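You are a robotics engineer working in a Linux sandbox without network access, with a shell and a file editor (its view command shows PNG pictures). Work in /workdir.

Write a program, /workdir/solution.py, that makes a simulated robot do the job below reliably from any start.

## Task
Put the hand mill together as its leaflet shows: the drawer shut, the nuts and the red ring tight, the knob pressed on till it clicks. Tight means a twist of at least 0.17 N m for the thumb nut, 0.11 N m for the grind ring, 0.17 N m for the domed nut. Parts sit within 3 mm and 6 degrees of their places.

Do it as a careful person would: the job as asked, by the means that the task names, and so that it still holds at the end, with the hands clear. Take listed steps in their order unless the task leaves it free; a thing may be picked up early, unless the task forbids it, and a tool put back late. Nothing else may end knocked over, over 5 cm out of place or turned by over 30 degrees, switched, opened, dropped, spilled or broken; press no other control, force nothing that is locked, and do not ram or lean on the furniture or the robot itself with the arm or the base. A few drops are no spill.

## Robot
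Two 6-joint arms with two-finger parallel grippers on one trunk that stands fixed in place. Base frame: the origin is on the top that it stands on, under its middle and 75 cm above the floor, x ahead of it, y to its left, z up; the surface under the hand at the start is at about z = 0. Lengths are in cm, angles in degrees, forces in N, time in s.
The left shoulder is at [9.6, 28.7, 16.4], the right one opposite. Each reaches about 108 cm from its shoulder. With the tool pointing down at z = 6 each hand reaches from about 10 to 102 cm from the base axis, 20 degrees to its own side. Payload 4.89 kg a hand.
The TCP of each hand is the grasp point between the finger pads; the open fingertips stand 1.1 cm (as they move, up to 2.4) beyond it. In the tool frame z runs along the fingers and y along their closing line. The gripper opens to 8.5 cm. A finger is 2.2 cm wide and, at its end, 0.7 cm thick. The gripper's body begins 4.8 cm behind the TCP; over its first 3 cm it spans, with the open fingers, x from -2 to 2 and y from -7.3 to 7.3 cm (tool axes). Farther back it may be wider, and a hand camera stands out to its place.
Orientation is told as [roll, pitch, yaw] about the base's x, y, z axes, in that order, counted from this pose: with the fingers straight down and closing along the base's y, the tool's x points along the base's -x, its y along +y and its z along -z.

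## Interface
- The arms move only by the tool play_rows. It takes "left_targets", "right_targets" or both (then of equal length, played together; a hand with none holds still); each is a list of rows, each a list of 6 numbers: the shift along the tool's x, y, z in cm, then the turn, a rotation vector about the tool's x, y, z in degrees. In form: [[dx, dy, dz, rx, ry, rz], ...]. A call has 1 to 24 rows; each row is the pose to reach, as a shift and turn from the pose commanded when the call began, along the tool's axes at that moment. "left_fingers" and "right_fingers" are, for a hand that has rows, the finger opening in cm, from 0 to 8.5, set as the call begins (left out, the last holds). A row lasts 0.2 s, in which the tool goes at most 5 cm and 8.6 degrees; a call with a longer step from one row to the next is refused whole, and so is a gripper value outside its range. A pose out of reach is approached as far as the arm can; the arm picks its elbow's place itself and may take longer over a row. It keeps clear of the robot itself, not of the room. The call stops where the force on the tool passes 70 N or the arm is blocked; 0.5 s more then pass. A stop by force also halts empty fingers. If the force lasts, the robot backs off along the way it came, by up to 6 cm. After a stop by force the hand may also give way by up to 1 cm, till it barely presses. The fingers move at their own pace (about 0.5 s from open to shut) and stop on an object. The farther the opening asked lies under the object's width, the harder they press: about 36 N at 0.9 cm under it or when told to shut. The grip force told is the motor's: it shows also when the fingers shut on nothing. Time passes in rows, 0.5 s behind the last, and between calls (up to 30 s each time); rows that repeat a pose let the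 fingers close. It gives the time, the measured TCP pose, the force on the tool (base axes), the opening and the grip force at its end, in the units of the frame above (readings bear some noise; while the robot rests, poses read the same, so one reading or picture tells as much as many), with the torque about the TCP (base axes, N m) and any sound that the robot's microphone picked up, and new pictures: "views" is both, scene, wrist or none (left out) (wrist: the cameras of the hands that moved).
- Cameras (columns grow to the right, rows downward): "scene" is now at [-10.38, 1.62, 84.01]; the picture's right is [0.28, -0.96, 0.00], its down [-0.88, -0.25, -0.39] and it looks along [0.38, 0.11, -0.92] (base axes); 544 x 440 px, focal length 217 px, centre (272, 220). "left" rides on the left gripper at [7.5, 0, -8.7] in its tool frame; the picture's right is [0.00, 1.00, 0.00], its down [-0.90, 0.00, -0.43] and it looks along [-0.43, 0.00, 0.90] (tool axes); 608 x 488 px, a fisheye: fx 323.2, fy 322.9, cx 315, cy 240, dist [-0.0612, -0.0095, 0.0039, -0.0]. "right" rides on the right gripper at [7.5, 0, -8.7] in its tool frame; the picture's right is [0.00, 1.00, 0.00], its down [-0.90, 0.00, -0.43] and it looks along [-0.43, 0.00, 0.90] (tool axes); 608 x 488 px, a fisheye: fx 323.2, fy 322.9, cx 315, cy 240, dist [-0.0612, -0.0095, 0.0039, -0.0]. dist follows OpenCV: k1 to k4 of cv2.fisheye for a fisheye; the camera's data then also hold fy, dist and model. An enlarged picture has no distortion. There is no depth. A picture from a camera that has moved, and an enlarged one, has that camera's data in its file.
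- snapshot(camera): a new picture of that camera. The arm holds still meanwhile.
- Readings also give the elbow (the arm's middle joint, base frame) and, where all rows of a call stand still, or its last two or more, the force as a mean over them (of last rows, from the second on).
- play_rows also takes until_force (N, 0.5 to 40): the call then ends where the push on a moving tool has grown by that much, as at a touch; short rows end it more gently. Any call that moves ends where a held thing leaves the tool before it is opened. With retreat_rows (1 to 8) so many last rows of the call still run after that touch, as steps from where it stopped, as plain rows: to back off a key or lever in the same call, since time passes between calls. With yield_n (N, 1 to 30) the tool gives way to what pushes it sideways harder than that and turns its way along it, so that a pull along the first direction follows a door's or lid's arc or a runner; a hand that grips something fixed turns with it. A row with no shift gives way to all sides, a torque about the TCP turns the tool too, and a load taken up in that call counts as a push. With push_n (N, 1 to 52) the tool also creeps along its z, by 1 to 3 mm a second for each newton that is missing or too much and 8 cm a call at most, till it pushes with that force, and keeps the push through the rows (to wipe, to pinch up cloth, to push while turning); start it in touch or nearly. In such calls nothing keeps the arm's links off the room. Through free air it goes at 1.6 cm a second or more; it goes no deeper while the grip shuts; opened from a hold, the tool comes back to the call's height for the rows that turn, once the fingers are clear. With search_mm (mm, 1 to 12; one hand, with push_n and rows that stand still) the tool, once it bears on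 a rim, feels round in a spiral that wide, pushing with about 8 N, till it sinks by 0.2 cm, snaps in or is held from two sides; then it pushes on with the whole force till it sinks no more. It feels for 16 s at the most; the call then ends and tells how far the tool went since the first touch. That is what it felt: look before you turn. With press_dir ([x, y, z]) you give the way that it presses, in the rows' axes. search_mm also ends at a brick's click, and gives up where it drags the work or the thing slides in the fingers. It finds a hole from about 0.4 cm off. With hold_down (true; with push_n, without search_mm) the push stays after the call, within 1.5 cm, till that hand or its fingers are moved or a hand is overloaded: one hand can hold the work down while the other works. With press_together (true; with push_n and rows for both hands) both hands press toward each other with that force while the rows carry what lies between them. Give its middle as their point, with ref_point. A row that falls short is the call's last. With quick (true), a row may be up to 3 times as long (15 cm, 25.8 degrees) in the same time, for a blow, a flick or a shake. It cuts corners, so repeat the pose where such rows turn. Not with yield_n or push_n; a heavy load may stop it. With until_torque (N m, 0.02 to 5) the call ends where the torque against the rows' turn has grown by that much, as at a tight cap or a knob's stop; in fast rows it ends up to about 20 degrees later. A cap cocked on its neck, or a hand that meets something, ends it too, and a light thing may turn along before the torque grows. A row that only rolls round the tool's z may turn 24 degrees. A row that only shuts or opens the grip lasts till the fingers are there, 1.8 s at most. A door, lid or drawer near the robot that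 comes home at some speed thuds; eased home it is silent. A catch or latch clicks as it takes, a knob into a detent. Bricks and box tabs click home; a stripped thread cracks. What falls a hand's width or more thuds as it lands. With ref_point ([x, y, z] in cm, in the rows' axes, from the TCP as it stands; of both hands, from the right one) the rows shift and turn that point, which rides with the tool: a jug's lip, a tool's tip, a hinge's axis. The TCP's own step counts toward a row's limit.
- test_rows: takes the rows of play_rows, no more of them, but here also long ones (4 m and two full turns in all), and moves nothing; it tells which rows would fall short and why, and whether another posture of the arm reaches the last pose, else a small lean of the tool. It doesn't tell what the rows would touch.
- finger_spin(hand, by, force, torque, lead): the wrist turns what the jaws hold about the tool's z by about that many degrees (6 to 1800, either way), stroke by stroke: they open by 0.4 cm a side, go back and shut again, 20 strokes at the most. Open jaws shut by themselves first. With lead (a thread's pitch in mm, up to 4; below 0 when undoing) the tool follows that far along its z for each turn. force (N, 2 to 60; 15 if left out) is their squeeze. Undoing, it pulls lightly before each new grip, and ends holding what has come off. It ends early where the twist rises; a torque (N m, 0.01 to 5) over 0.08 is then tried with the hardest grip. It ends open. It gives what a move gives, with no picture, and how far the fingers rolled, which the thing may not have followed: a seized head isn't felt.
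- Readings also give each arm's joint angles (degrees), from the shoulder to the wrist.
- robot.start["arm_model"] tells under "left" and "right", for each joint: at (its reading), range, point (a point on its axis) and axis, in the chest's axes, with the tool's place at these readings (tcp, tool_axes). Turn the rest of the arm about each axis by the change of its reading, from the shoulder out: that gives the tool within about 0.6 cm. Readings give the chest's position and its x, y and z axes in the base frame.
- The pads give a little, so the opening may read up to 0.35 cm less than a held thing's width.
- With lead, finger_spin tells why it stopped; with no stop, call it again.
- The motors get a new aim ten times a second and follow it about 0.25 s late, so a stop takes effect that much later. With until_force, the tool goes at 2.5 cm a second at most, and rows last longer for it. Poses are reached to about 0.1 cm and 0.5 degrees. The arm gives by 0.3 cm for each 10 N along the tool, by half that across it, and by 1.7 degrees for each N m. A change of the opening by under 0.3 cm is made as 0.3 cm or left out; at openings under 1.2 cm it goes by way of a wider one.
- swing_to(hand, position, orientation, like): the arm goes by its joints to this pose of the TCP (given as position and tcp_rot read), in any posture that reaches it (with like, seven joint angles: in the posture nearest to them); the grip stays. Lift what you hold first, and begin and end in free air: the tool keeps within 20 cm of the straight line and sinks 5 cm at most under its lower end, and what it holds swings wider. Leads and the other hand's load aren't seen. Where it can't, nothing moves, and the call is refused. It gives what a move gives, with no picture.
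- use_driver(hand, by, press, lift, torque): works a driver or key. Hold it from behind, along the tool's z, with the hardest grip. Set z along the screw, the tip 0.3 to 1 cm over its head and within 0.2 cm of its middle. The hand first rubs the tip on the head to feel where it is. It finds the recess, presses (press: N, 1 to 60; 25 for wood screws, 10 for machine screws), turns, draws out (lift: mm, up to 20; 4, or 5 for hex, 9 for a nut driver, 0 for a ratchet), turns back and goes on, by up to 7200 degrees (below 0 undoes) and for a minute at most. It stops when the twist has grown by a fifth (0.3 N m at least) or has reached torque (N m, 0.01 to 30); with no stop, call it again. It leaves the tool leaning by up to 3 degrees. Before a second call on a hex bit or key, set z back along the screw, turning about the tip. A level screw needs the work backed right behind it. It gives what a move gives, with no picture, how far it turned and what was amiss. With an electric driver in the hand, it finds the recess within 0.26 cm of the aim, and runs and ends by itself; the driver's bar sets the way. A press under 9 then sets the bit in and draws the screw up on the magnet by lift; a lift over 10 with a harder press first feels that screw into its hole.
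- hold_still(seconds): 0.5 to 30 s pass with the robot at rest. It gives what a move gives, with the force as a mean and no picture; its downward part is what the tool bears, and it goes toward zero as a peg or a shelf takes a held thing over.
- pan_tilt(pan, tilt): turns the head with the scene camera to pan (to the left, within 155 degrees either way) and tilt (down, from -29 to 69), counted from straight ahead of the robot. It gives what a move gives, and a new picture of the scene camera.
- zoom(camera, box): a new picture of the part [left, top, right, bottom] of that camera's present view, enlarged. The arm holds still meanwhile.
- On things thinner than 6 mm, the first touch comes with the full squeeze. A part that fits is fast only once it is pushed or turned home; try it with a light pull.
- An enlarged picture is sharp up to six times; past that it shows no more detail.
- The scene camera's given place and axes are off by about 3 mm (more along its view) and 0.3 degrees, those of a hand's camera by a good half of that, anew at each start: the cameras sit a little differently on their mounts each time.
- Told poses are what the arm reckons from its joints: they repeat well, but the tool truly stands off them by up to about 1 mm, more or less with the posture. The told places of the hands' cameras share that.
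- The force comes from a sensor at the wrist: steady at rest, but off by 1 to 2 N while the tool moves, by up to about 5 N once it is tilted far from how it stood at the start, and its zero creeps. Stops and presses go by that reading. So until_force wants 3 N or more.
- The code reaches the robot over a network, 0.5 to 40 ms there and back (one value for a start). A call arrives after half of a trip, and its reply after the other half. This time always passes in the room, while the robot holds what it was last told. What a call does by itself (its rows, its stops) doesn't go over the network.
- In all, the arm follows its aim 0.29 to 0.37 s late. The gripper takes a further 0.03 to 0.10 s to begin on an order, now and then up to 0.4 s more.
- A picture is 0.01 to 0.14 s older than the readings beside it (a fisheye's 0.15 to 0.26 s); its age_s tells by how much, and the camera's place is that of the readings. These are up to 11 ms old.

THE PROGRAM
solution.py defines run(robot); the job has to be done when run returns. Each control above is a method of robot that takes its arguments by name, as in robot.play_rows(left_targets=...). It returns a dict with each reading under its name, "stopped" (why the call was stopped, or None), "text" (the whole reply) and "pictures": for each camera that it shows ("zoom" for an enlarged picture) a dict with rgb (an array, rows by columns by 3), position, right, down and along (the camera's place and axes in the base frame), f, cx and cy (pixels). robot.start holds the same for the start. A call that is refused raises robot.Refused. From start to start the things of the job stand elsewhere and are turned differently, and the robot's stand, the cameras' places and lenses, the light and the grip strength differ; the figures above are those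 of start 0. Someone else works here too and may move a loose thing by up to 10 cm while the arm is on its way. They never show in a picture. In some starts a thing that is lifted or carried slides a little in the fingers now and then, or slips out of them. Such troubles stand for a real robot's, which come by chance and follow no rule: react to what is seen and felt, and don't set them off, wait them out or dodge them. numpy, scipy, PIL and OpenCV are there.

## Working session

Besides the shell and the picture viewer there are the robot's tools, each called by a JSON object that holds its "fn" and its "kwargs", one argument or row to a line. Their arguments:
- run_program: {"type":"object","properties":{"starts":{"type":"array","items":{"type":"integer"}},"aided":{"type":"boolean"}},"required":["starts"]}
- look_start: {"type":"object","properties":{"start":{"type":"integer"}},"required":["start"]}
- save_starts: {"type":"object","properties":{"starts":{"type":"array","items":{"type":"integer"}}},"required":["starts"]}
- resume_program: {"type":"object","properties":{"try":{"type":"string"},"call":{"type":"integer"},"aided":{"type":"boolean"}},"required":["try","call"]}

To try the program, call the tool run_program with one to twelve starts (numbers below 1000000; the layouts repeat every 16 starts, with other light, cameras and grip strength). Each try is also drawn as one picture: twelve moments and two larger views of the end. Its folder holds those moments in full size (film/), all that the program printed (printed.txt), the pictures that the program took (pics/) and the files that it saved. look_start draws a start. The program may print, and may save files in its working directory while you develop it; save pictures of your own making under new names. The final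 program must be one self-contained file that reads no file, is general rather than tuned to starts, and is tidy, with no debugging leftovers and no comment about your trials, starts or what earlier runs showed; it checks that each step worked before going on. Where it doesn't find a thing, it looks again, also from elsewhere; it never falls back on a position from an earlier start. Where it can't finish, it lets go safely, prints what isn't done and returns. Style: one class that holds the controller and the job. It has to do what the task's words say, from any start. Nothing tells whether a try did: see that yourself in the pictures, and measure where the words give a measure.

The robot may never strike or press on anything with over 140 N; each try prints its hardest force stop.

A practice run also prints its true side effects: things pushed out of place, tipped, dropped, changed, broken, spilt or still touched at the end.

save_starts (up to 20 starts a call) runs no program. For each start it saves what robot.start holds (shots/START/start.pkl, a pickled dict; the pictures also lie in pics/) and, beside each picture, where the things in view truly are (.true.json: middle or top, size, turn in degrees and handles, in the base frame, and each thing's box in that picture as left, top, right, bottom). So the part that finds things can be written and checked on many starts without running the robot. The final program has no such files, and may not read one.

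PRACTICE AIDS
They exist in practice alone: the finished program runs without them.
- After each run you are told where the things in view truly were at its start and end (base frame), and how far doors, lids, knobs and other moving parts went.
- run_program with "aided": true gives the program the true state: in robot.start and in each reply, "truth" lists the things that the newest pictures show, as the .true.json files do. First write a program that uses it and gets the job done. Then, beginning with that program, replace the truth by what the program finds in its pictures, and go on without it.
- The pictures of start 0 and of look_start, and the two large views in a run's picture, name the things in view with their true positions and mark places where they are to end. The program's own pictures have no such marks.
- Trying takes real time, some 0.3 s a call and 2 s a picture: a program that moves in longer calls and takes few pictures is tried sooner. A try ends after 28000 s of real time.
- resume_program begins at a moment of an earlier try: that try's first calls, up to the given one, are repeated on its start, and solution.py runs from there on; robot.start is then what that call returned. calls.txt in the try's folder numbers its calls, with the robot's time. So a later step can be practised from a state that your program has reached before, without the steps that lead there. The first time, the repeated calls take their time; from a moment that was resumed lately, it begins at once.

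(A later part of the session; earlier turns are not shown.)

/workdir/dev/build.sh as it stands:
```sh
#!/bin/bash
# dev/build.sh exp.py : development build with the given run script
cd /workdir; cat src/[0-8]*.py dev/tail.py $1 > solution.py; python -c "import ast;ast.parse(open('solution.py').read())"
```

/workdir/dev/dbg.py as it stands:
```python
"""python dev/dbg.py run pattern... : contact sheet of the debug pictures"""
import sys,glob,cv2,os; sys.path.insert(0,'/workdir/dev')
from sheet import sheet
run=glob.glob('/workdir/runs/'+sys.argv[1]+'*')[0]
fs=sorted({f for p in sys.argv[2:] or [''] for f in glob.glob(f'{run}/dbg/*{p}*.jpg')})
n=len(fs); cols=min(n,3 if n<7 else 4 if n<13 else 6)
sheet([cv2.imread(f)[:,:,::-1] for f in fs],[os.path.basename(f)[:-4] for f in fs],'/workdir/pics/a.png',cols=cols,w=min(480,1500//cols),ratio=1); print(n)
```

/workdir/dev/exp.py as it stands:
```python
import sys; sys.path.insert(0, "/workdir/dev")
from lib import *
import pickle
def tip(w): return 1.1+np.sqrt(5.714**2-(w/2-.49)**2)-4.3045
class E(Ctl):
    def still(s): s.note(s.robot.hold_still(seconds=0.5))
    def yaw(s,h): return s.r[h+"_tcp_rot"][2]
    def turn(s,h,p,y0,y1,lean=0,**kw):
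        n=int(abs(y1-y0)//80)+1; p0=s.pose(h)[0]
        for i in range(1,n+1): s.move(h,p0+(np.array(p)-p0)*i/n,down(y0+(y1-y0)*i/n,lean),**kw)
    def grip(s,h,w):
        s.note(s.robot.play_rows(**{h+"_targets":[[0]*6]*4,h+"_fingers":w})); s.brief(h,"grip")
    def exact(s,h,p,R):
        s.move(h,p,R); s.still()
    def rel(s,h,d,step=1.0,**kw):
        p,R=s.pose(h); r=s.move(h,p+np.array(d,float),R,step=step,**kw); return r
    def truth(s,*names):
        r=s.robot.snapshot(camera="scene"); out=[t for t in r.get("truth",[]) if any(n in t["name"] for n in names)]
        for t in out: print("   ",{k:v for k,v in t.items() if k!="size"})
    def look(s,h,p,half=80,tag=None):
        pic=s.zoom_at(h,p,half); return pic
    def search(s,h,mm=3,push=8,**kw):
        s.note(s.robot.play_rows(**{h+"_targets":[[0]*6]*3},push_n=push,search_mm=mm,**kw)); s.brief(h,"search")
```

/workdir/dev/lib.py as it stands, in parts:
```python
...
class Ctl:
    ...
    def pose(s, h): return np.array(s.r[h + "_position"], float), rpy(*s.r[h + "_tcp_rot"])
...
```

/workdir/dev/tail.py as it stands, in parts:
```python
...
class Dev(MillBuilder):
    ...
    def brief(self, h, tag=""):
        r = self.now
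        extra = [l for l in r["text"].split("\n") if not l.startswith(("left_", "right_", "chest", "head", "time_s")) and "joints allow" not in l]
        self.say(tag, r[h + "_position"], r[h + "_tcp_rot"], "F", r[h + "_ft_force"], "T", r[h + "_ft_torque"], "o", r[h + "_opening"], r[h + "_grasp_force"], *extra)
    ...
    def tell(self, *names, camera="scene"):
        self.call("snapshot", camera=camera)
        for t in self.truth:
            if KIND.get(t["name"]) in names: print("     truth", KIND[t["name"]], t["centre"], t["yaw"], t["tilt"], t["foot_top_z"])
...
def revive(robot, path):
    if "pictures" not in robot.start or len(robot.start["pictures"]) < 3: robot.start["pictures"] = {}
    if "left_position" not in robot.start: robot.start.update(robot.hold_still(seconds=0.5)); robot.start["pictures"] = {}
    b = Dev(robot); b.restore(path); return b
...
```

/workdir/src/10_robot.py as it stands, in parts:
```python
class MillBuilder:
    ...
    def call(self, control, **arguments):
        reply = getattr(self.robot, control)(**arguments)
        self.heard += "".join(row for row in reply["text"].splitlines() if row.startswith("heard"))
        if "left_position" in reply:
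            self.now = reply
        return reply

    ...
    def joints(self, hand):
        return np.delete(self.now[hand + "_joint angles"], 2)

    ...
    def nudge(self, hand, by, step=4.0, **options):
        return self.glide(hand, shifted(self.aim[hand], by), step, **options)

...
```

{"fn": "run_program", "kwargs": {
  "starts": [14,8,11,12],
  "aided": true
}}

```text
start 14: the program ran to its end; ended at 90 s after 56 calls; force stops 0; side effects: none; picture: runs/036_start14/film.png
truly, at the start (base frame, cm): mill case middle [38.6, 22.3, 6.9], turned -174.0 degrees; grounds drawer middle [21.9, 17.6, 1.9], turned -56.0 degrees; mill spindle middle [40.3, -14.5, 6.8], turned -90.0 degrees; cone burr middle [39.6, -5.9, 2.3], turned 29.0 degrees; ring burr middle [24.1, 36.1, 0.9], turned 147.0 degrees; bean hopper middle [26.5, 45.1, 2.1], turned 175.0 degrees; bearing bridge middle [50.6, 49.9, 0.9], turned 64.0 degrees; mill spring middle [53.9, -11.6, 0.6], turned -70.0 degrees; spring collar middle [48.4, 4.1, 0.4], turned 132.0 degrees; mill crank middle [24.9, -16.1, 1.1], turned 111.0 degrees; thumb nut middle [41.8, 5.7, 1.1], turned 0.0 degrees; thumb nut middle [32.3, -19.8, 0.7], turned -60.0 degrees; grind ring middle [19.9, -4.2, 0.7], turned -19.0 degrees; domed nut middle [21.9, -6.7, 0.9], turned 142.0 degrees; crank knob middle [45.4, -20.8, 1.5], turned -40.0 degrees; hand mill leaflet middle [63.2, 21.0, 13.3], turned -89.0 degrees
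truly, at the end (base frame, cm): mill case middle [38.6, 22.3, 6.9], turned -174.0 degrees; grounds drawer middle [21.9, 17.6, 1.9], turned -56.0 degrees; mill spindle middle [40.3, -14.5, 6.8], turned -90.0 degrees; cone burr middle [39.6, -5.9, 2.3], turned 29.0 degrees; ring burr middle [24.1, 36.1, 0.9], turned 147.0 degrees; bean hopper middle [26.5, 45.1, 2.1], turned 175.0 degrees; bearing bridge middle [50.6, 49.9, 0.9], turned 64.0 degrees; mill spring middle [53.9, -11.6, 0.6], turned -70.0 degrees; spring collar middle [48.4, 4.1, 0.4], turned 132.0 degrees; mill crank middle [24.9, -16.1, 1.1], turned 111.0 degrees; thumb nut middle [41.8, 5.7, 1.1], turned 0.0 degrees; thumb nut middle [32.3, -19.8, 0.7], turned -60.0 degrees; grind ring middle [19.9, -4.2, 0.7], turned -19.0 degrees; domed nut middle [21.9, -6.7, 0.9], turned 142.0 degrees; crank knob middle [45.4, -20.8, 1.5], turned -40.0 degrees; hand mill leaflet middle [63.2, 21.0, 13.3], turned -89.0 degrees
trying again: the right hand does not get round the case
trying again: the right hand has no clear way
trying again: the right hand has no clear way
trying again: the right hand has no clear way
trying again: the right hand has no clear way
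Stopped because the right hand has no clear way. Not done: find the workplace; find the parts; make room; put
trying again: the right hand has no clear way
trying again: the right hand has no clear way
trying again: the right hand has no clear way
trying again: the right hand has no clear way
trying again: the right hand has no clear way

start 8: the program ran to its end; ended at 1582 s after 695 calls; force stops 0; side effects: none; picture: runs/036_start8/film.png
truly, at the start (base frame, cm): mill case middle [35.4, 8.8, 6.9], turned 70.0 degrees; grounds drawer middle [19.3, 28.0, 1.9], turned 148.0 degrees; mill spindle middle [40.4, -22.7, 6.8], turned -94.0 degrees; cone burr middle [44.4, -25.8, 1.5], turned -144.0 degrees; ring burr middle [38.8, 29.1, 0.9], turned -43.0 degrees; bean hopper middle [32.3, 38.6, 2.1], turned 91.0 degrees; bearing bridge middle [33.9, 47.9, 0.9], turned 179.0 degrees; mill spring middle [17.6, -4.5, 0.6], turned -144.0 degrees; spring collar middle [47.8, -1.8, 0.4], turned 101.0 degrees; mill crank middle [19.5, 4.2, 1.1], turned 135.0 degrees; thumb nut middle [30.3, -28.6, 0.7], turned -158.0 degrees; thumb nut middle [47.8, 8.8, 0.7], turned 82.0 degrees; grind ring middle [45.6, 24.3, 0.7], turned -3.0 degrees; domed nut middle [30.4, -16.4, 2.3], turned 61.0 degrees; crank knob middle [25.4, -17.9, 1.5], turned 43.0 degrees; pizza box lid flap middle [38.5, 58.5, 0.2], turned to 0.0 degrees (shut 90.0, open 0.0)
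truly, at the end (base frame, cm): mill case middle [35.9, 5.4, 6.9], turned 170.0 degrees; grounds drawer middle [36.1, 6.6, 2.9], turned 170.0 degrees; mill spindle middle [35.9, 5.4, 11.8], turned -100.0 degrees; cone burr middle [35.9, 5.3, 7.5], turned 161.0 degrees; ring burr middle [35.8, 5.4, 7.5], turned -90.0 degrees; bean hopper middle [35.8, 5.4, 9.7], turned 74.0 degrees; bearing bridge middle [35.9, 5.3, 12.7], turned 171.0 degrees; mill spring middle [35.9, 5.4, 14.7], turned -126.0 degrees; spring collar middle [35.9, 5.3, 15.7], turned 120.0 degrees; mill crank middle [32.2, 6.0, 17.2], turned 170.0 degrees; thumb nut middle [30.7, 6.3, 13.3], turned -159.0 degrees; thumb nut middle [41.1, 4.5, 13.3], turned 52.0 degrees; grind ring middle [35.9, 5.3, 13.4], turned -36.0 degrees; domed nut middle [35.8, 5.4, 17.9], turned 43.0 degrees; crank knob middle [28.4, 6.6, 18.3], turned 19.0 degrees
truly, parts that move: pizza box lid flap turns from 90 (shut) to 0 (open) degrees: 0 at the start, 0 to 0 on the way, 0 at the end
The hand mill is put together.

start 11: the program ran to its end; ended at 2953 s after 1163 calls; force stops 0; side effects: none; picture: runs/036_start11/film.png
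truly, at the start (base frame, cm): mill case middle [14.4, 8.7, 6.9], turned 12.0 degrees; grounds drawer middle [-0.4, 14.5, 1.9], turned -175.0 degrees; mill spindle middle [30.3, -19.5, 6.8], turned -90.0 degrees; cone burr middle [26.1, 3.4, 0.9], turned -115.0 degrees; ring burr middle [30.1, 23.6, 0.9], turned 4.0 degrees; bean hopper middle [29.8, 13.8, 2.1], turned -119.0 degrees; bearing bridge middle [28.8, 33.7, 0.9], turned -22.0 degrees; mill spring middle [24.1, -29.5, 0.6], turned -132.0 degrees; spring collar middle [17.6, -11.2, 1.8], turned -64.0 degrees; mill crank middle [11.0, -13.2, 1.1], turned -107.0 degrees; thumb nut middle [42.0, -0.4, 0.7], turned 99.0 degrees; thumb nut middle [25.6, -17.8, 2.1], turned 8.0 degrees; grind ring middle [38.5, -11.7, 0.7], turned 27.0 degrees; domed nut middle [11.1, -4.2, 0.9], turned -149.0 degrees; crank knob middle [32.0, -25.5, 1.5], turned -156.0 degrees; hand mill leaflet middle [54.4, 9.4, 13.3], turned -90.0 degrees
truly, at the end (base frame, cm): mill case middle [33.5, 12.7, 6.9], turned -92.0 degrees; grounds drawer middle [32.3, 12.8, 2.9], turned -92.0 degrees; mill spindle middle [33.5, 12.7, 11.8], turned -47.0 degrees; cone burr middle [33.6, 12.7, 7.5], turned -31.0 degrees; ring burr middle [33.5, 12.6, 7.5], turned -43.0 degrees; bean hopper middle [33.5, 12.6, 9.7], turned 168.0 degrees; bearing bridge middle [33.6, 12.8, 12.7], turned 88.0 degrees; mill spring middle [33.5, 12.7, 14.7], turned -99.0 degrees; spring collar middle [33.5, 12.7, 15.7], turned -25.0 degrees; mill crank middle [30.8, 10.2, 17.2], turned -137.0 degrees; thumb nut middle [33.3, 7.4, 13.3], turned 90.0 degrees; thumb nut middle [33.7, 18.0, 13.3], turned 29.0 degrees; grind ring middle [33.6, 12.8, 13.4], turned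 50.0 degrees; domed nut middle [39.0, -3.9, 1.2], turned 90.0 degrees; crank knob middle [32.0, -25.5, 1.5], turned -156.0 degrees; dispenser tap leaflet middle [54.2, -50.0, 13.3], turned -90.0 degrees
truly, parts that move: pizza box lid flap turns from 90 (shut) to 0 (open) degrees: 0 at the start, 0 to 0 on the way, 0 at the end
trying again: the dome is nowhere to be seen
trying again: the dome is nowhere to be seen
trying again: the dome is nowhere to be seen
trying again: the dome is nowhere to be seen
trying again: the dome is nowhere to be seen
Stopped because the dome is nowhere to be seen. Not done: screw the domed nut tight; press the knob on; set th

start 12: the program ran to its end; ended at 659 s after 239 calls; force stops 0; side effects: none; picture: runs/036_start12/film.png
truly, at the start (base frame, cm): mill case middle [21.1, 30.3, 6.9], turned 144.0 degrees; grounds drawer middle [26.0, 51.2, 1.9], turned 108.0 degrees; mill spindle middle [40.3, 0.5, 6.8], turned -90.0 degrees; cone burr middle [48.0, 41.1, 0.9], turned 31.0 degrees; ring burr middle [46.6, 53.1, 0.9], turned -75.0 degrees; bean hopper middle [11.1, 61.5, 2.1], turned -113.0 degrees; bearing bridge middle [39.9, 61.2, 0.9], turned 174.0 degrees; mill spring middle [38.9, 25.6, 0.6], turned -156.0 degrees; spring collar middle [41.9, 39.8, 0.4], turned -175.0 degrees; mill crank middle [47.7, 21.9, 1.1], turned -71.0 degrees; thumb nut middle [32.0, 14.6, 2.1], turned 31.0 degrees; thumb nut middle [21.0, 1.3, 0.7], turned -41.0 degrees; grind ring middle [45.4, -3.8, 0.7], turned -21.0 degrees; domed nut middle [31.7, -3.3, 1.1], turned 169.0 degrees; crank knob middle [24.9, -4.2, 1.5], turned -83.0 degrees; hand mill leaflet middle [64.1, 33.9, 13.3], turned -90.0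 degrees
truly, at the end (base frame, cm): mill case middle [33.8, 28.4, 7.5], turned -167.0 degrees; grounds drawer middle [32.2, 36.4, 2.5], turned -170.0 degrees; mill spindle middle [40.3, 0.5, 6.8], turned -90.0 degrees; cone burr middle [48.0, 41.1, 0.9], turned 31.0 degrees; ring burr middle [46.6, 53.1, 0.9], turned -75.0 degrees; bean hopper middle [11.1, 61.5, 2.1], turned -113.0 degrees; bearing bridge middle [39.9, 61.2, 0.9], turned 174.0 degrees; spring collar middle [41.9, 39.8, 0.4], turned -175.0 degrees; mill crank middle [47.7, 21.9, 1.1], turned -71.0 degrees; thumb nut middle [32.0, 14.6, 2.1], turned 31.0 degrees; thumb nut middle [21.0, 1.3, 0.7], turned -41.0 degrees; grind ring middle [45.4, -3.8, 0.7], turned -21.0 degrees; domed nut middle [31.7, -3.3, 1.1], turned 169.0 degrees; crank knob middle [24.9, -4.2, 1.5], turned -83.0 degrees; dispenser tap leaflet middle [64.2, -30.0, 13.3], turned -90.0 degrees; hand mill leaflet middle [64.1, 33.9, 13.3], turned -90.0 degrees
truly, parts that move: pizza box lid flap turns from 90 (shut) to 0 (open) degrees: 0 at the start, 0 to 0 on the way, 0 at the end
trying again: the case has slipped
trying again: the spring was missed
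trying again: the case has slipped
trying again: the mill is not where it was
trying again: the mill is not where it was
trying again: there is no room to push the drawer
trying again: there is no room to push the drawer
trying again: there is no room to push the drawer
trying again: there is no room to push the drawer
Stopped because there is no room to push the drawer. Not done: shut the drawer; put the spindle in; put the co
```

```bash
cd /workdir && cat > dev/log.sh <<'E'
#!/bin/bash
# dev/log.sh RUN PATTERN_FROM N : compact log
f=$(ls -d /workdir/runs/$1*)/log.txt
grep -v "stroke\| press \| tip " $f | sed -E 's/ +/ /g; s/moved \[[^]]*\] \[[^]]*\] //; s/true err //; s/; the commanded pose.*//; s/play_rows stopped in //; s/\[ /[/g; s/ \]/]/g' | grep -A ${3:-40} -m1 -- "${2:-.}" | cut -c1-${4:-170}
E
chmod +x dev/log.sh; dev/log.sh 036_start14 . 22; echo; dev/log.sh 036_start12 "STEP 2" 75
```

```text
#0 0s/0 STEP 0 find the workplace
#5 6s/6 candidates case [38.78 22.26 -0.00 y-84.8 t0.0] 0.28 [60.30 4.79 -0.00 y-10.4 t0.0] 0.09 [20.51 20.51 -0.00 y-159.1 t0.0] 0.07
#5 6s/6 wide case [38.78 22.26 -0.00 y-84.8 t0.0] share 0.00 | [-0.18 0.04 0.04] yaw -174 tilt 0
#5 6s/8 candidates board [34.93 -6.47 0.00 y89.8 t0.0] 0.49 [15.58 20.44 0.00 y17.5 t0.0] 0.11 [35.77 -45.10 0.00 y37.1 t0.0] 0.06 [38.25 7.84 -0.00 y-62.9 t0.0] 0.05
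#5 6s/8 wide board [34.93 -6.47 0.00 y89.8 t0.0] share 0.00 
#5 6s/8 candidates leaflet [61.65 20.73 13.21 y0.1 t60.0] 0.31
#5 6s/8 wide leaflet [61.65 20.73 13.21 y0.1 t60.0] share 0.00 
#15 28s/21 quarters [1.21 1.62 0.53 0.69]
#15 28s/21 calibrated case [38.66 22.33 0.00 y5.7 t0.0] share 0.69 | [-0.06 -0.03 0.04] yaw -174 tilt 0
trying again: the right hand does not get round the case
trying again: the right hand has no clear way
trying again: the right hand has no clear way
trying again: the right hand has no clear way
trying again: the right hand has no clear way
trying again: the right hand has no clear way
trying again: the right hand has no clear way
trying again: the right hand has no clear way
trying again: the right hand has no clear way
trying again: the right hand has no clear way
#56 90s/42 END

#122 327s/186 STEP 2 make room
#122 327s/232 spot [18.35 14.51 0.00 y173.8 t0.0] [('case', True)] []
#122 327s/232 shift case right 0 [25.42 27.18 11.43 y-126.2 t180.0] [23.62 13.94 11.41 y-96.2 t180.0]
#125 366s/242 last look case [21.16 30.32 0.02 y143.9 t0.1] share 0.78 | [-0.06 -0.01 0.02] yaw 144 tilt 0
#131 375s/247 in hand case [21.74 30.53 6.34 y144.1 t2.3] share 0.15 | [0.14 0.21 -0.19] yaw 145 tilt 15
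trying again: the case has slipped
#143 393s/258 candidates case [21.73 31.72 0.00 y-29.3 t0.0] 0.24 [32.68 36.37 -0.00 y69.3 t0.0] 0.03
#143 393s/306 spot [18.35 11.51 0.00 y-179.3 t0.0] [('case', True)] ['drawer', 'dome']
#143 393s/351 spot [33.35 29.51 0.00 y-179.3 t0.0] [('spring', True), ('case', True)] []
#143 393s/351 shift spring left 0 [38.81 25.62 2.65 y174.8 t180.0] [48.35 8.51 2.65 y160.0 t180.0]
#145 427s/356 last look spring [38.91 25.61 -0.00 y174.8 t0.0] share 0.50 | [-0.01 -0.01 0.] yaw -156 tilt 0
trying again: the spring was missed
#152 438s/406 spot [33.35 29.51 0.00 y-179.3 t0.0] [('case', True)] []
#152 438s/406 shift case left 0 [26.35 29.13 11.41 y-119.3 t180.0] [38.65 29.58 11.41 y-89.3 t180.0]
#154 471s/415 last look case [21.80 31.62 0.01 y151.1 t0.0] share 0.39 | [-0.1 -0.32 0.03] yaw 151 tilt 0
#160 480s/420 in hand case [22.10 31.91 6.49 y152.8 t2.7] share 0.19 | [0.13 0.08 -0.14] yaw 153 tilt 14
trying again: the case has slipped
#172 496s/428 candidates case [22.28 33.05 0.00 y-25.5 t0.0] 0.25 [33.71 39.11 0.00 y68.7 t0.0] 0.03
#172 496s/473 spot [33.35 29.51 0.00 y-175.5 t0.0] [('case', True)] []
#172 496s/473 shift case left 0 [27.07 30.77 11.41 y-115.5 t180.0] [38.63 29.93 11.41 y-85.5 t180.0]
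#174 530s/480 last look case [22.31 32.80 0.01 y155.4 t0.0] share 0.41 | [-0.11 -0.2 0.03] yaw 155 tilt 0
#180 538s/484 in hand case [22.75 33.20 6.55 y157.5 t3.2] share 0.20 | [0.14 0.03 -0.2] yaw 158 tilt 15
#186 546s/487 mill case [33.21 29.22 -0.01 y-173.4 t0.0] share 0.20 | [0.19 -0.22 0.65] yaw -172 tilt 5
trying again: the mill is not where it was
#194 557s/493 candidates case [33.24 29.72 0.00 y9.9 t0.0] 0.25
#194 557s/538 spot [33.24 29.72 0.00 y-170.1 t0.0] [] []
#194 557s/538 STEP 3 put the drawer in
#194 557s/544 plan drawer left lean 0 [29.15 47.82 5.18 y-161.5 t179.9] [36.13 38.34 6.36 y-80.1 t180.0]
#196 591s/553 last look drawer [25.02 50.93 -0.06 y108.5 t0.1] share 0.78 | [0.13 -0.02 0.07] yaw 108 tilt 0
#202 600s/557 in hand drawer [24.97 50.92 6.43 y108.8 t0.2] share 0.73 | [0.17 -0.01 0.08] yaw 109 tilt 0
#204 604s/562 mill case [33.38 29.93 -0.00 y-170.4 t0.0] share 0.33 | [0.02 -0.93 0.64] yaw -172 tilt 5
#206 606s/564 in hand drawer [31.30 41.76 1.11 y-170.2 t0.2] share 0.76 | [0.06 0.05 0.] yaw -170 tilt 1
#208 610s/567 drawer in [35.71, 41.96, 6.38] [0.1, 0.2, 99.4] F [0.2, 0.8, -1.2] T [-0.09, 0.0, -0.02] o 0.39 40.8 stopped in row 13 (left hand): the force on the tool ch
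#209 612s/568 drawer in [36.02, 39.85, 6.34] [-0.3, 0.2, 99.7] F [0.7, 0.7, -0.6] T [-0.14, 0.07, 0.0] o 0.39 40.0 stopped in row 10 (left hand): the force on the tool ch
#210 614s/570 drawer in [36.44, 38.58, 6.38] [0.4, 0.4, 99.2] F [-0.1, 2.7, 2.5] T [-0.23, 0.07, -0.03] o 0.39 40.4
#212 618s/571 STEP 4 shut the drawer
#215 626s/575 mill case [33.48 29.28 0.01 y-168.1 t0.0] share 0.17 | [0.32 -0.88 0.63] yaw -167 tilt 6
trying again: the mill is not where it was
#223 636s/583 candidates case [33.77 29.10 0.00 y-73.3 t0.0] 0.20 [32.58 41.86 0.00 y152.1 t0.0] 0.03
trying again: there is no room to push the drawer
trying again: there is no room to push the drawer
trying again: there is no room to push the drawer
trying again: there is no room to push the drawer
#239 659s/590 END
```

```bash
cd /workdir && sed -n 143,154p runs/036_start12/calls.txt | cut -c1-260; dev/log.sh 036_start8 "STEP 2" 22; python dev/dbg.py 036_start12 "_145_" "_131_" "_160_" "_154_"
```

```text
143 393.3 s snapshot
144 426.8 s play_rows
145 426.8 s zoom
146 428.4 s play_rows
147 430.3 s play_rows
148 431.8 s play_rows
149 433.3 s play_rows
150 435.4 s play_rows
151 436.8 s play_rows
152 437.9 s play_rows
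153 471.4 s play_rows
154 471.4 s zoom
#169 456s/245 STEP 2 make room
#169 456s/274 spot [31.80 12.79 0.00 y100.1 t0.0] [('case', True)] ['drawer', 'dome']
#169 456s/301 spot [36.30 6.79 0.00 y175.1 t0.0] [('case', True)] []
#169 456s/301 shift case right 0 [33.58 3.87 11.47 y160.1 t179.9] [41.58 6.34 11.41 y-94.9 t180.0]
#173 497s/309 last look case [35.36 8.86 0.05 y70.2 t0.1] share 0.71 | [0.03 -0.06 -0.01] yaw 70 tilt 0
#179 506s/312 in hand case [35.39 8.78 6.49 y70.2 t0.8] share 0.60 | [0.04 -0.07 -0.05] yaw 70 tilt 1
#185 519s/316 mill case [36.26 7.05 0.06 y174.6 t0.0] share 0.70 | [0.04 -0.05 -0.02] yaw 175 tilt 0
#185 519s/316 STEP 3 put the drawer in
#185 519s/321 plan drawer right lean 0 [23.86 27.28 5.26 y-121.7 t180.0] [41.32 14.60 6.41 y-95.4 t180.0]
#187 526s/323 last look drawer [18.76 27.27 -0.02 y148.0 t0.0] share 0.80 | [0.07 -0.03 0.03] yaw 148 tilt 0
#193 535s/325 in hand drawer [18.75 27.40 6.35 y148.3 t2.1] share 0.46 | [0.12 -0.1 -0.27] yaw 148 tilt 4
#195 537s/327 mill case [36.24 6.98 -0.01 y174.6 t0.0] share 0.73 | [0.06 0.02 0.05] yaw 175 tilt 0
#197 539s/328 in hand drawer [37.35 19.02 1.11 y174.6 t0.1] share 0.50 | [0.17 -0.12 -0.2] yaw 175 tilt 4
#199 542s/329 drawer in [41.91, 20.59, 6.35] [-0.2, 1.9, 84.2] F [0.0, -0.7, -0.8] T [0.1, -0.04, 0.01] o 0.39 40.3 stopped in row 5 (right hand): the force on the tool c
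#200 544s/330 drawer in [41.75, 19.34, 6.37] [0.0, 2.0, 84.3] F [0.4, -1.1, -1.0] T [0.16, 0.04, 0.0] o 0.39 40.5 stopped in row 7 (right hand): the force on the tool cha
#201 545s/331 drawer in [41.74, 18.93, 6.44] [0.0, 1.8, 84.3] F [0.2, -1.0, -0.5] T [0.16, -0.01, 0.0] o 0.39 39.9 stopped in row 4 (right hand): the force on the tool ch
#202 549s/332 drawer in [41.33, 14.75, 6.31] [0.3, 2.4, 84.3] F [0.1, -0.3, -0.8] T [0.06, 0.04, -0.02] o 0.39 40.4
#204 553s/333 STEP 4 shut the drawer
#207 562s/335 mill case [36.12 6.35 0.04 y174.0 t0.0] share 0.71 | [-0.02 -0.05 -0.] yaw 174 tilt 0
#208 562s/336 drawer gap drawer [36.81 12.89 1.02 y174.0 t0.0] share 0.35 | [-0. -0.29 -0.21] yaw 175 tilt 13
#211 571s/339 pushed [37.39, 18.13, 4.8] [-0.1, -19.8, -95.9] F [-0.5, 0.3, 3.9] T [-0.11, -0.04, 0.01] o 0.0 33.7 stopped in row 9 (right hand): the force on the tool ch
#214 575s/341 mill case [36.03 5.42 0.04 y173.9 t0.0] share 0.58 | [0.07 -0.03 0.] yaw 174 tilt 0
#215 575s/342 drawer gap drawer [36.64 11.07 1.02 y173.9 t0.0] share 0.76 | [-0.03 -0.07 -0.01] yaw 174 tilt 0
4
```

View /workdir/pics/a.png

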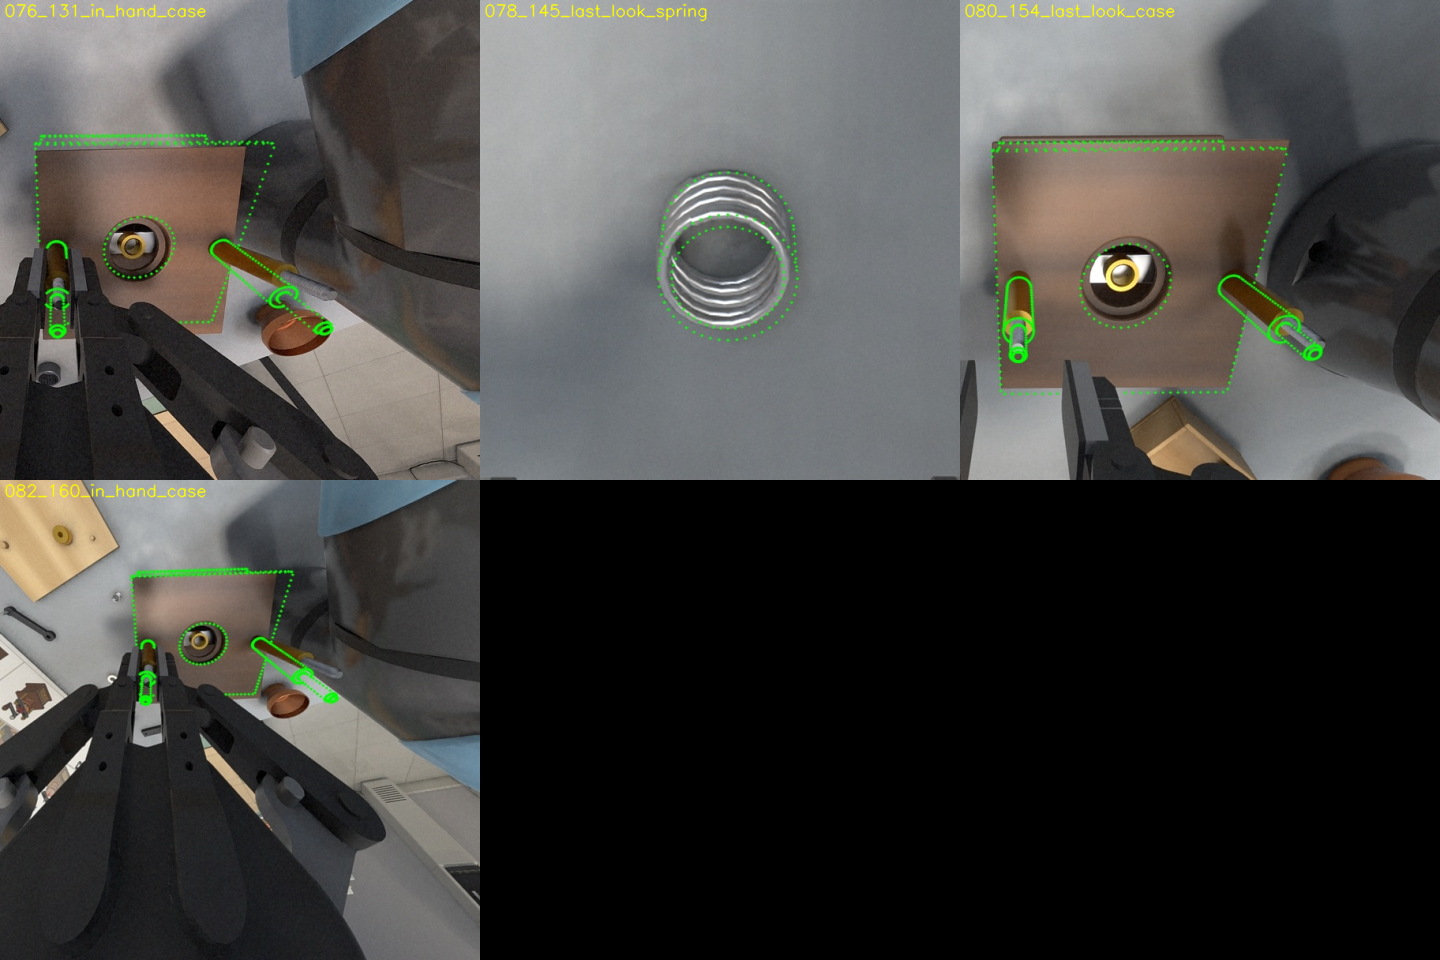

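```bash
cd /workdir && cat > dev/e9.py <<'E'
def run(robot):
    b = revive(robot, "036_start12/state_2.pkl")
    h = "right"; b.brief(h); print(b.joints("left"))
    for k in range(8):
        b.nudge(h, (0.5 if k < 2 else 1.0) * Z, 0.5); b.call("hold_still", seconds=0.5); b.brief(h); b.tell("case", camera=h)
E
dev/build.sh dev/e9.py
```

```text
(no output)
```

{"fn": "resume_program", "kwargs": {
  "try": "036_start12",
  "call": 128,
  "aided": true
}}

```text
start 12: the program ran to its end; ended at 392 s after 24 calls; force stops 0; side effects: mill case is still touched; picture: runs/037_start12/film.png
truly, at the start (base frame, cm): mill case middle [21.1, 30.3, 6.9], turned 144.0 degrees; grounds drawer middle [26.0, 51.2, 1.9], turned 108.0 degrees; mill spindle middle [40.3, 0.5, 6.8], turned -90.0 degrees; cone burr middle [48.0, 41.1, 0.9], turned 31.0 degrees; ring burr middle [46.6, 53.1, 0.9], turned -75.0 degrees; bean hopper middle [11.1, 61.5, 2.1], turned -113.0 degrees; bearing bridge middle [39.9, 61.2, 0.9], turned 174.0 degrees; mill spring middle [38.9, 25.6, 0.6], turned -156.0 degrees; spring collar middle [41.9, 39.8, 0.4], turned -175.0 degrees; mill crank middle [47.7, 21.9, 1.1], turned -71.0 degrees; thumb nut middle [32.0, 14.6, 2.1], turned 31.0 degrees; thumb nut middle [21.0, 1.3, 0.7], turned -41.0 degrees; grind ring middle [45.4, -3.8, 0.7], turned -21.0 degrees; domed nut middle [31.7, -3.3, 1.1], turned 169.0 degrees; crank knob middle [24.9, -4.2, 1.5], turned -83.0 degrees; hand mill leaflet middle [64.1, 33.9, 13.3], turned -90.0 degrees
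truly, at the end (base frame, cm): mill case middle [21.7, 30.7, 13.6], turned 146.0 degrees; grounds drawer middle [26.0, 51.2, 1.9], turned 108.0 degrees; mill spindle middle [40.3, 0.5, 6.8], turned -90.0 degrees; cone burr middle [48.0, 41.1, 0.9], turned 31.0 degrees; ring burr middle [46.6, 53.1, 0.9], turned -75.0 degrees; bean hopper middle [11.1, 61.5, 2.1], turned -113.0 degrees; bearing bridge middle [39.9, 61.2, 0.9], turned 174.0 degrees; mill spring middle [38.9, 25.6, 0.6], turned -156.0 degrees; spring collar middle [41.9, 39.8, 0.4], turned -175.0 degrees; mill crank middle [47.7, 21.9, 1.1], turned -71.0 degrees; thumb nut middle [32.0, 14.6, 2.1], turned 31.0 degrees; thumb nut middle [21.0, 1.3, 0.7], turned -41.0 degrees; grind ring middle [45.4, -3.8, 0.7], turned -21.0 degrees; domed nut middle [31.7, -3.3, 1.1], turned 169.0 degrees; crank knob middle [24.9, -4.2, 1.5], turned -83.0 degrees; mill parts board middle [34.8, 8.5, 1.1], turned -90.0 degrees
#122 372s/101  [25.44, 27.19, 11.46] [0.0, -0.2, 53.9] F [2.0, -0.4, 0.1] T [-0.09, -0.05, 0.01] o 1.2 43.5
[  0.1 -10.   84.   74.   90.1   0.1]
#124 374s/102  [25.42, 27.17, 11.79] [-0.5, -0.2, 53.9] F [0.0, 0.4, -5.7] T [-0.22, -0.25, 0.0] o 1.2 43.6
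     truth case [21.1, 30.2, 7.1] 144.0 1 [0.1, 14.1]
#127 377s/104  [25.45, 27.2, 12.49] [0.0, -0.1, 53.9] F [-0.1, 0.0, -6.3] T [-0.15, -0.26, -0.01] o 1.2 44.1
     truth case [21.1, 30.3, 7.9] 144.0 0 [1.0, 14.8]
#130 379s/106  [25.44, 27.15, 13.48] [0.0, -0.1, 53.9] F [-0.2, 0.3, -6.5] T [-0.2, -0.26, -0.01] o 1.2 43.7
     truth case [21.1, 30.2, 8.8] 144.0 0 [1.9, 15.8]
#133 382s/108  [25.45, 27.14, 14.41] [0.0, 0.0, 53.9] F [0.0, 0.3, -6.2] T [-0.19, -0.26, -0.02] o 1.2 43.2
     truth case [21.1, 30.2, 9.8] 144.0 0 [2.9, 16.7]
#136 384s/110  [25.46, 27.14, 15.36] [-0.7, -0.4, 54.1] F [2.0, -0.3, -8.4] T [-0.32, -0.76, 0.05] o 1.2 43.5
     truth case [21.3, 30.2, 10.6] 143.0 2 [3.4, 17.8]
#139 387s/112  [25.45, 27.23, 16.37] [-0.7, -0.4, 53.9] F [1.5, -0.3, -8.5] T [-0.23, -0.71, -0.01] o 1.2 43.3
     truth case [21.4, 30.5, 11.6] 144.0 8 [3.7, 19.4]
#142 389s/115  [25.47, 27.18, 17.34] [-0.9, -0.5, 53.8] F [1.4, 1.0, -9.6] T [-0.37, -0.86, -0.06] o 1.23 44.1
     truth case [21.6, 30.6, 12.5] 145.0 13 [4.1, 20.9]
#145 392s/117  [25.5, 27.19, 18.5] [-1.0, -0.7, 53.7] F [2.3, 0.8, -10.4] T [-0.23, -0.99, -0.17] o 1.23 44.3 the left upper arm leant on something, up to 5 N
     truth case [21.7, 30.7, 13.6] 146.0 18 [4.8, 22.5]
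```

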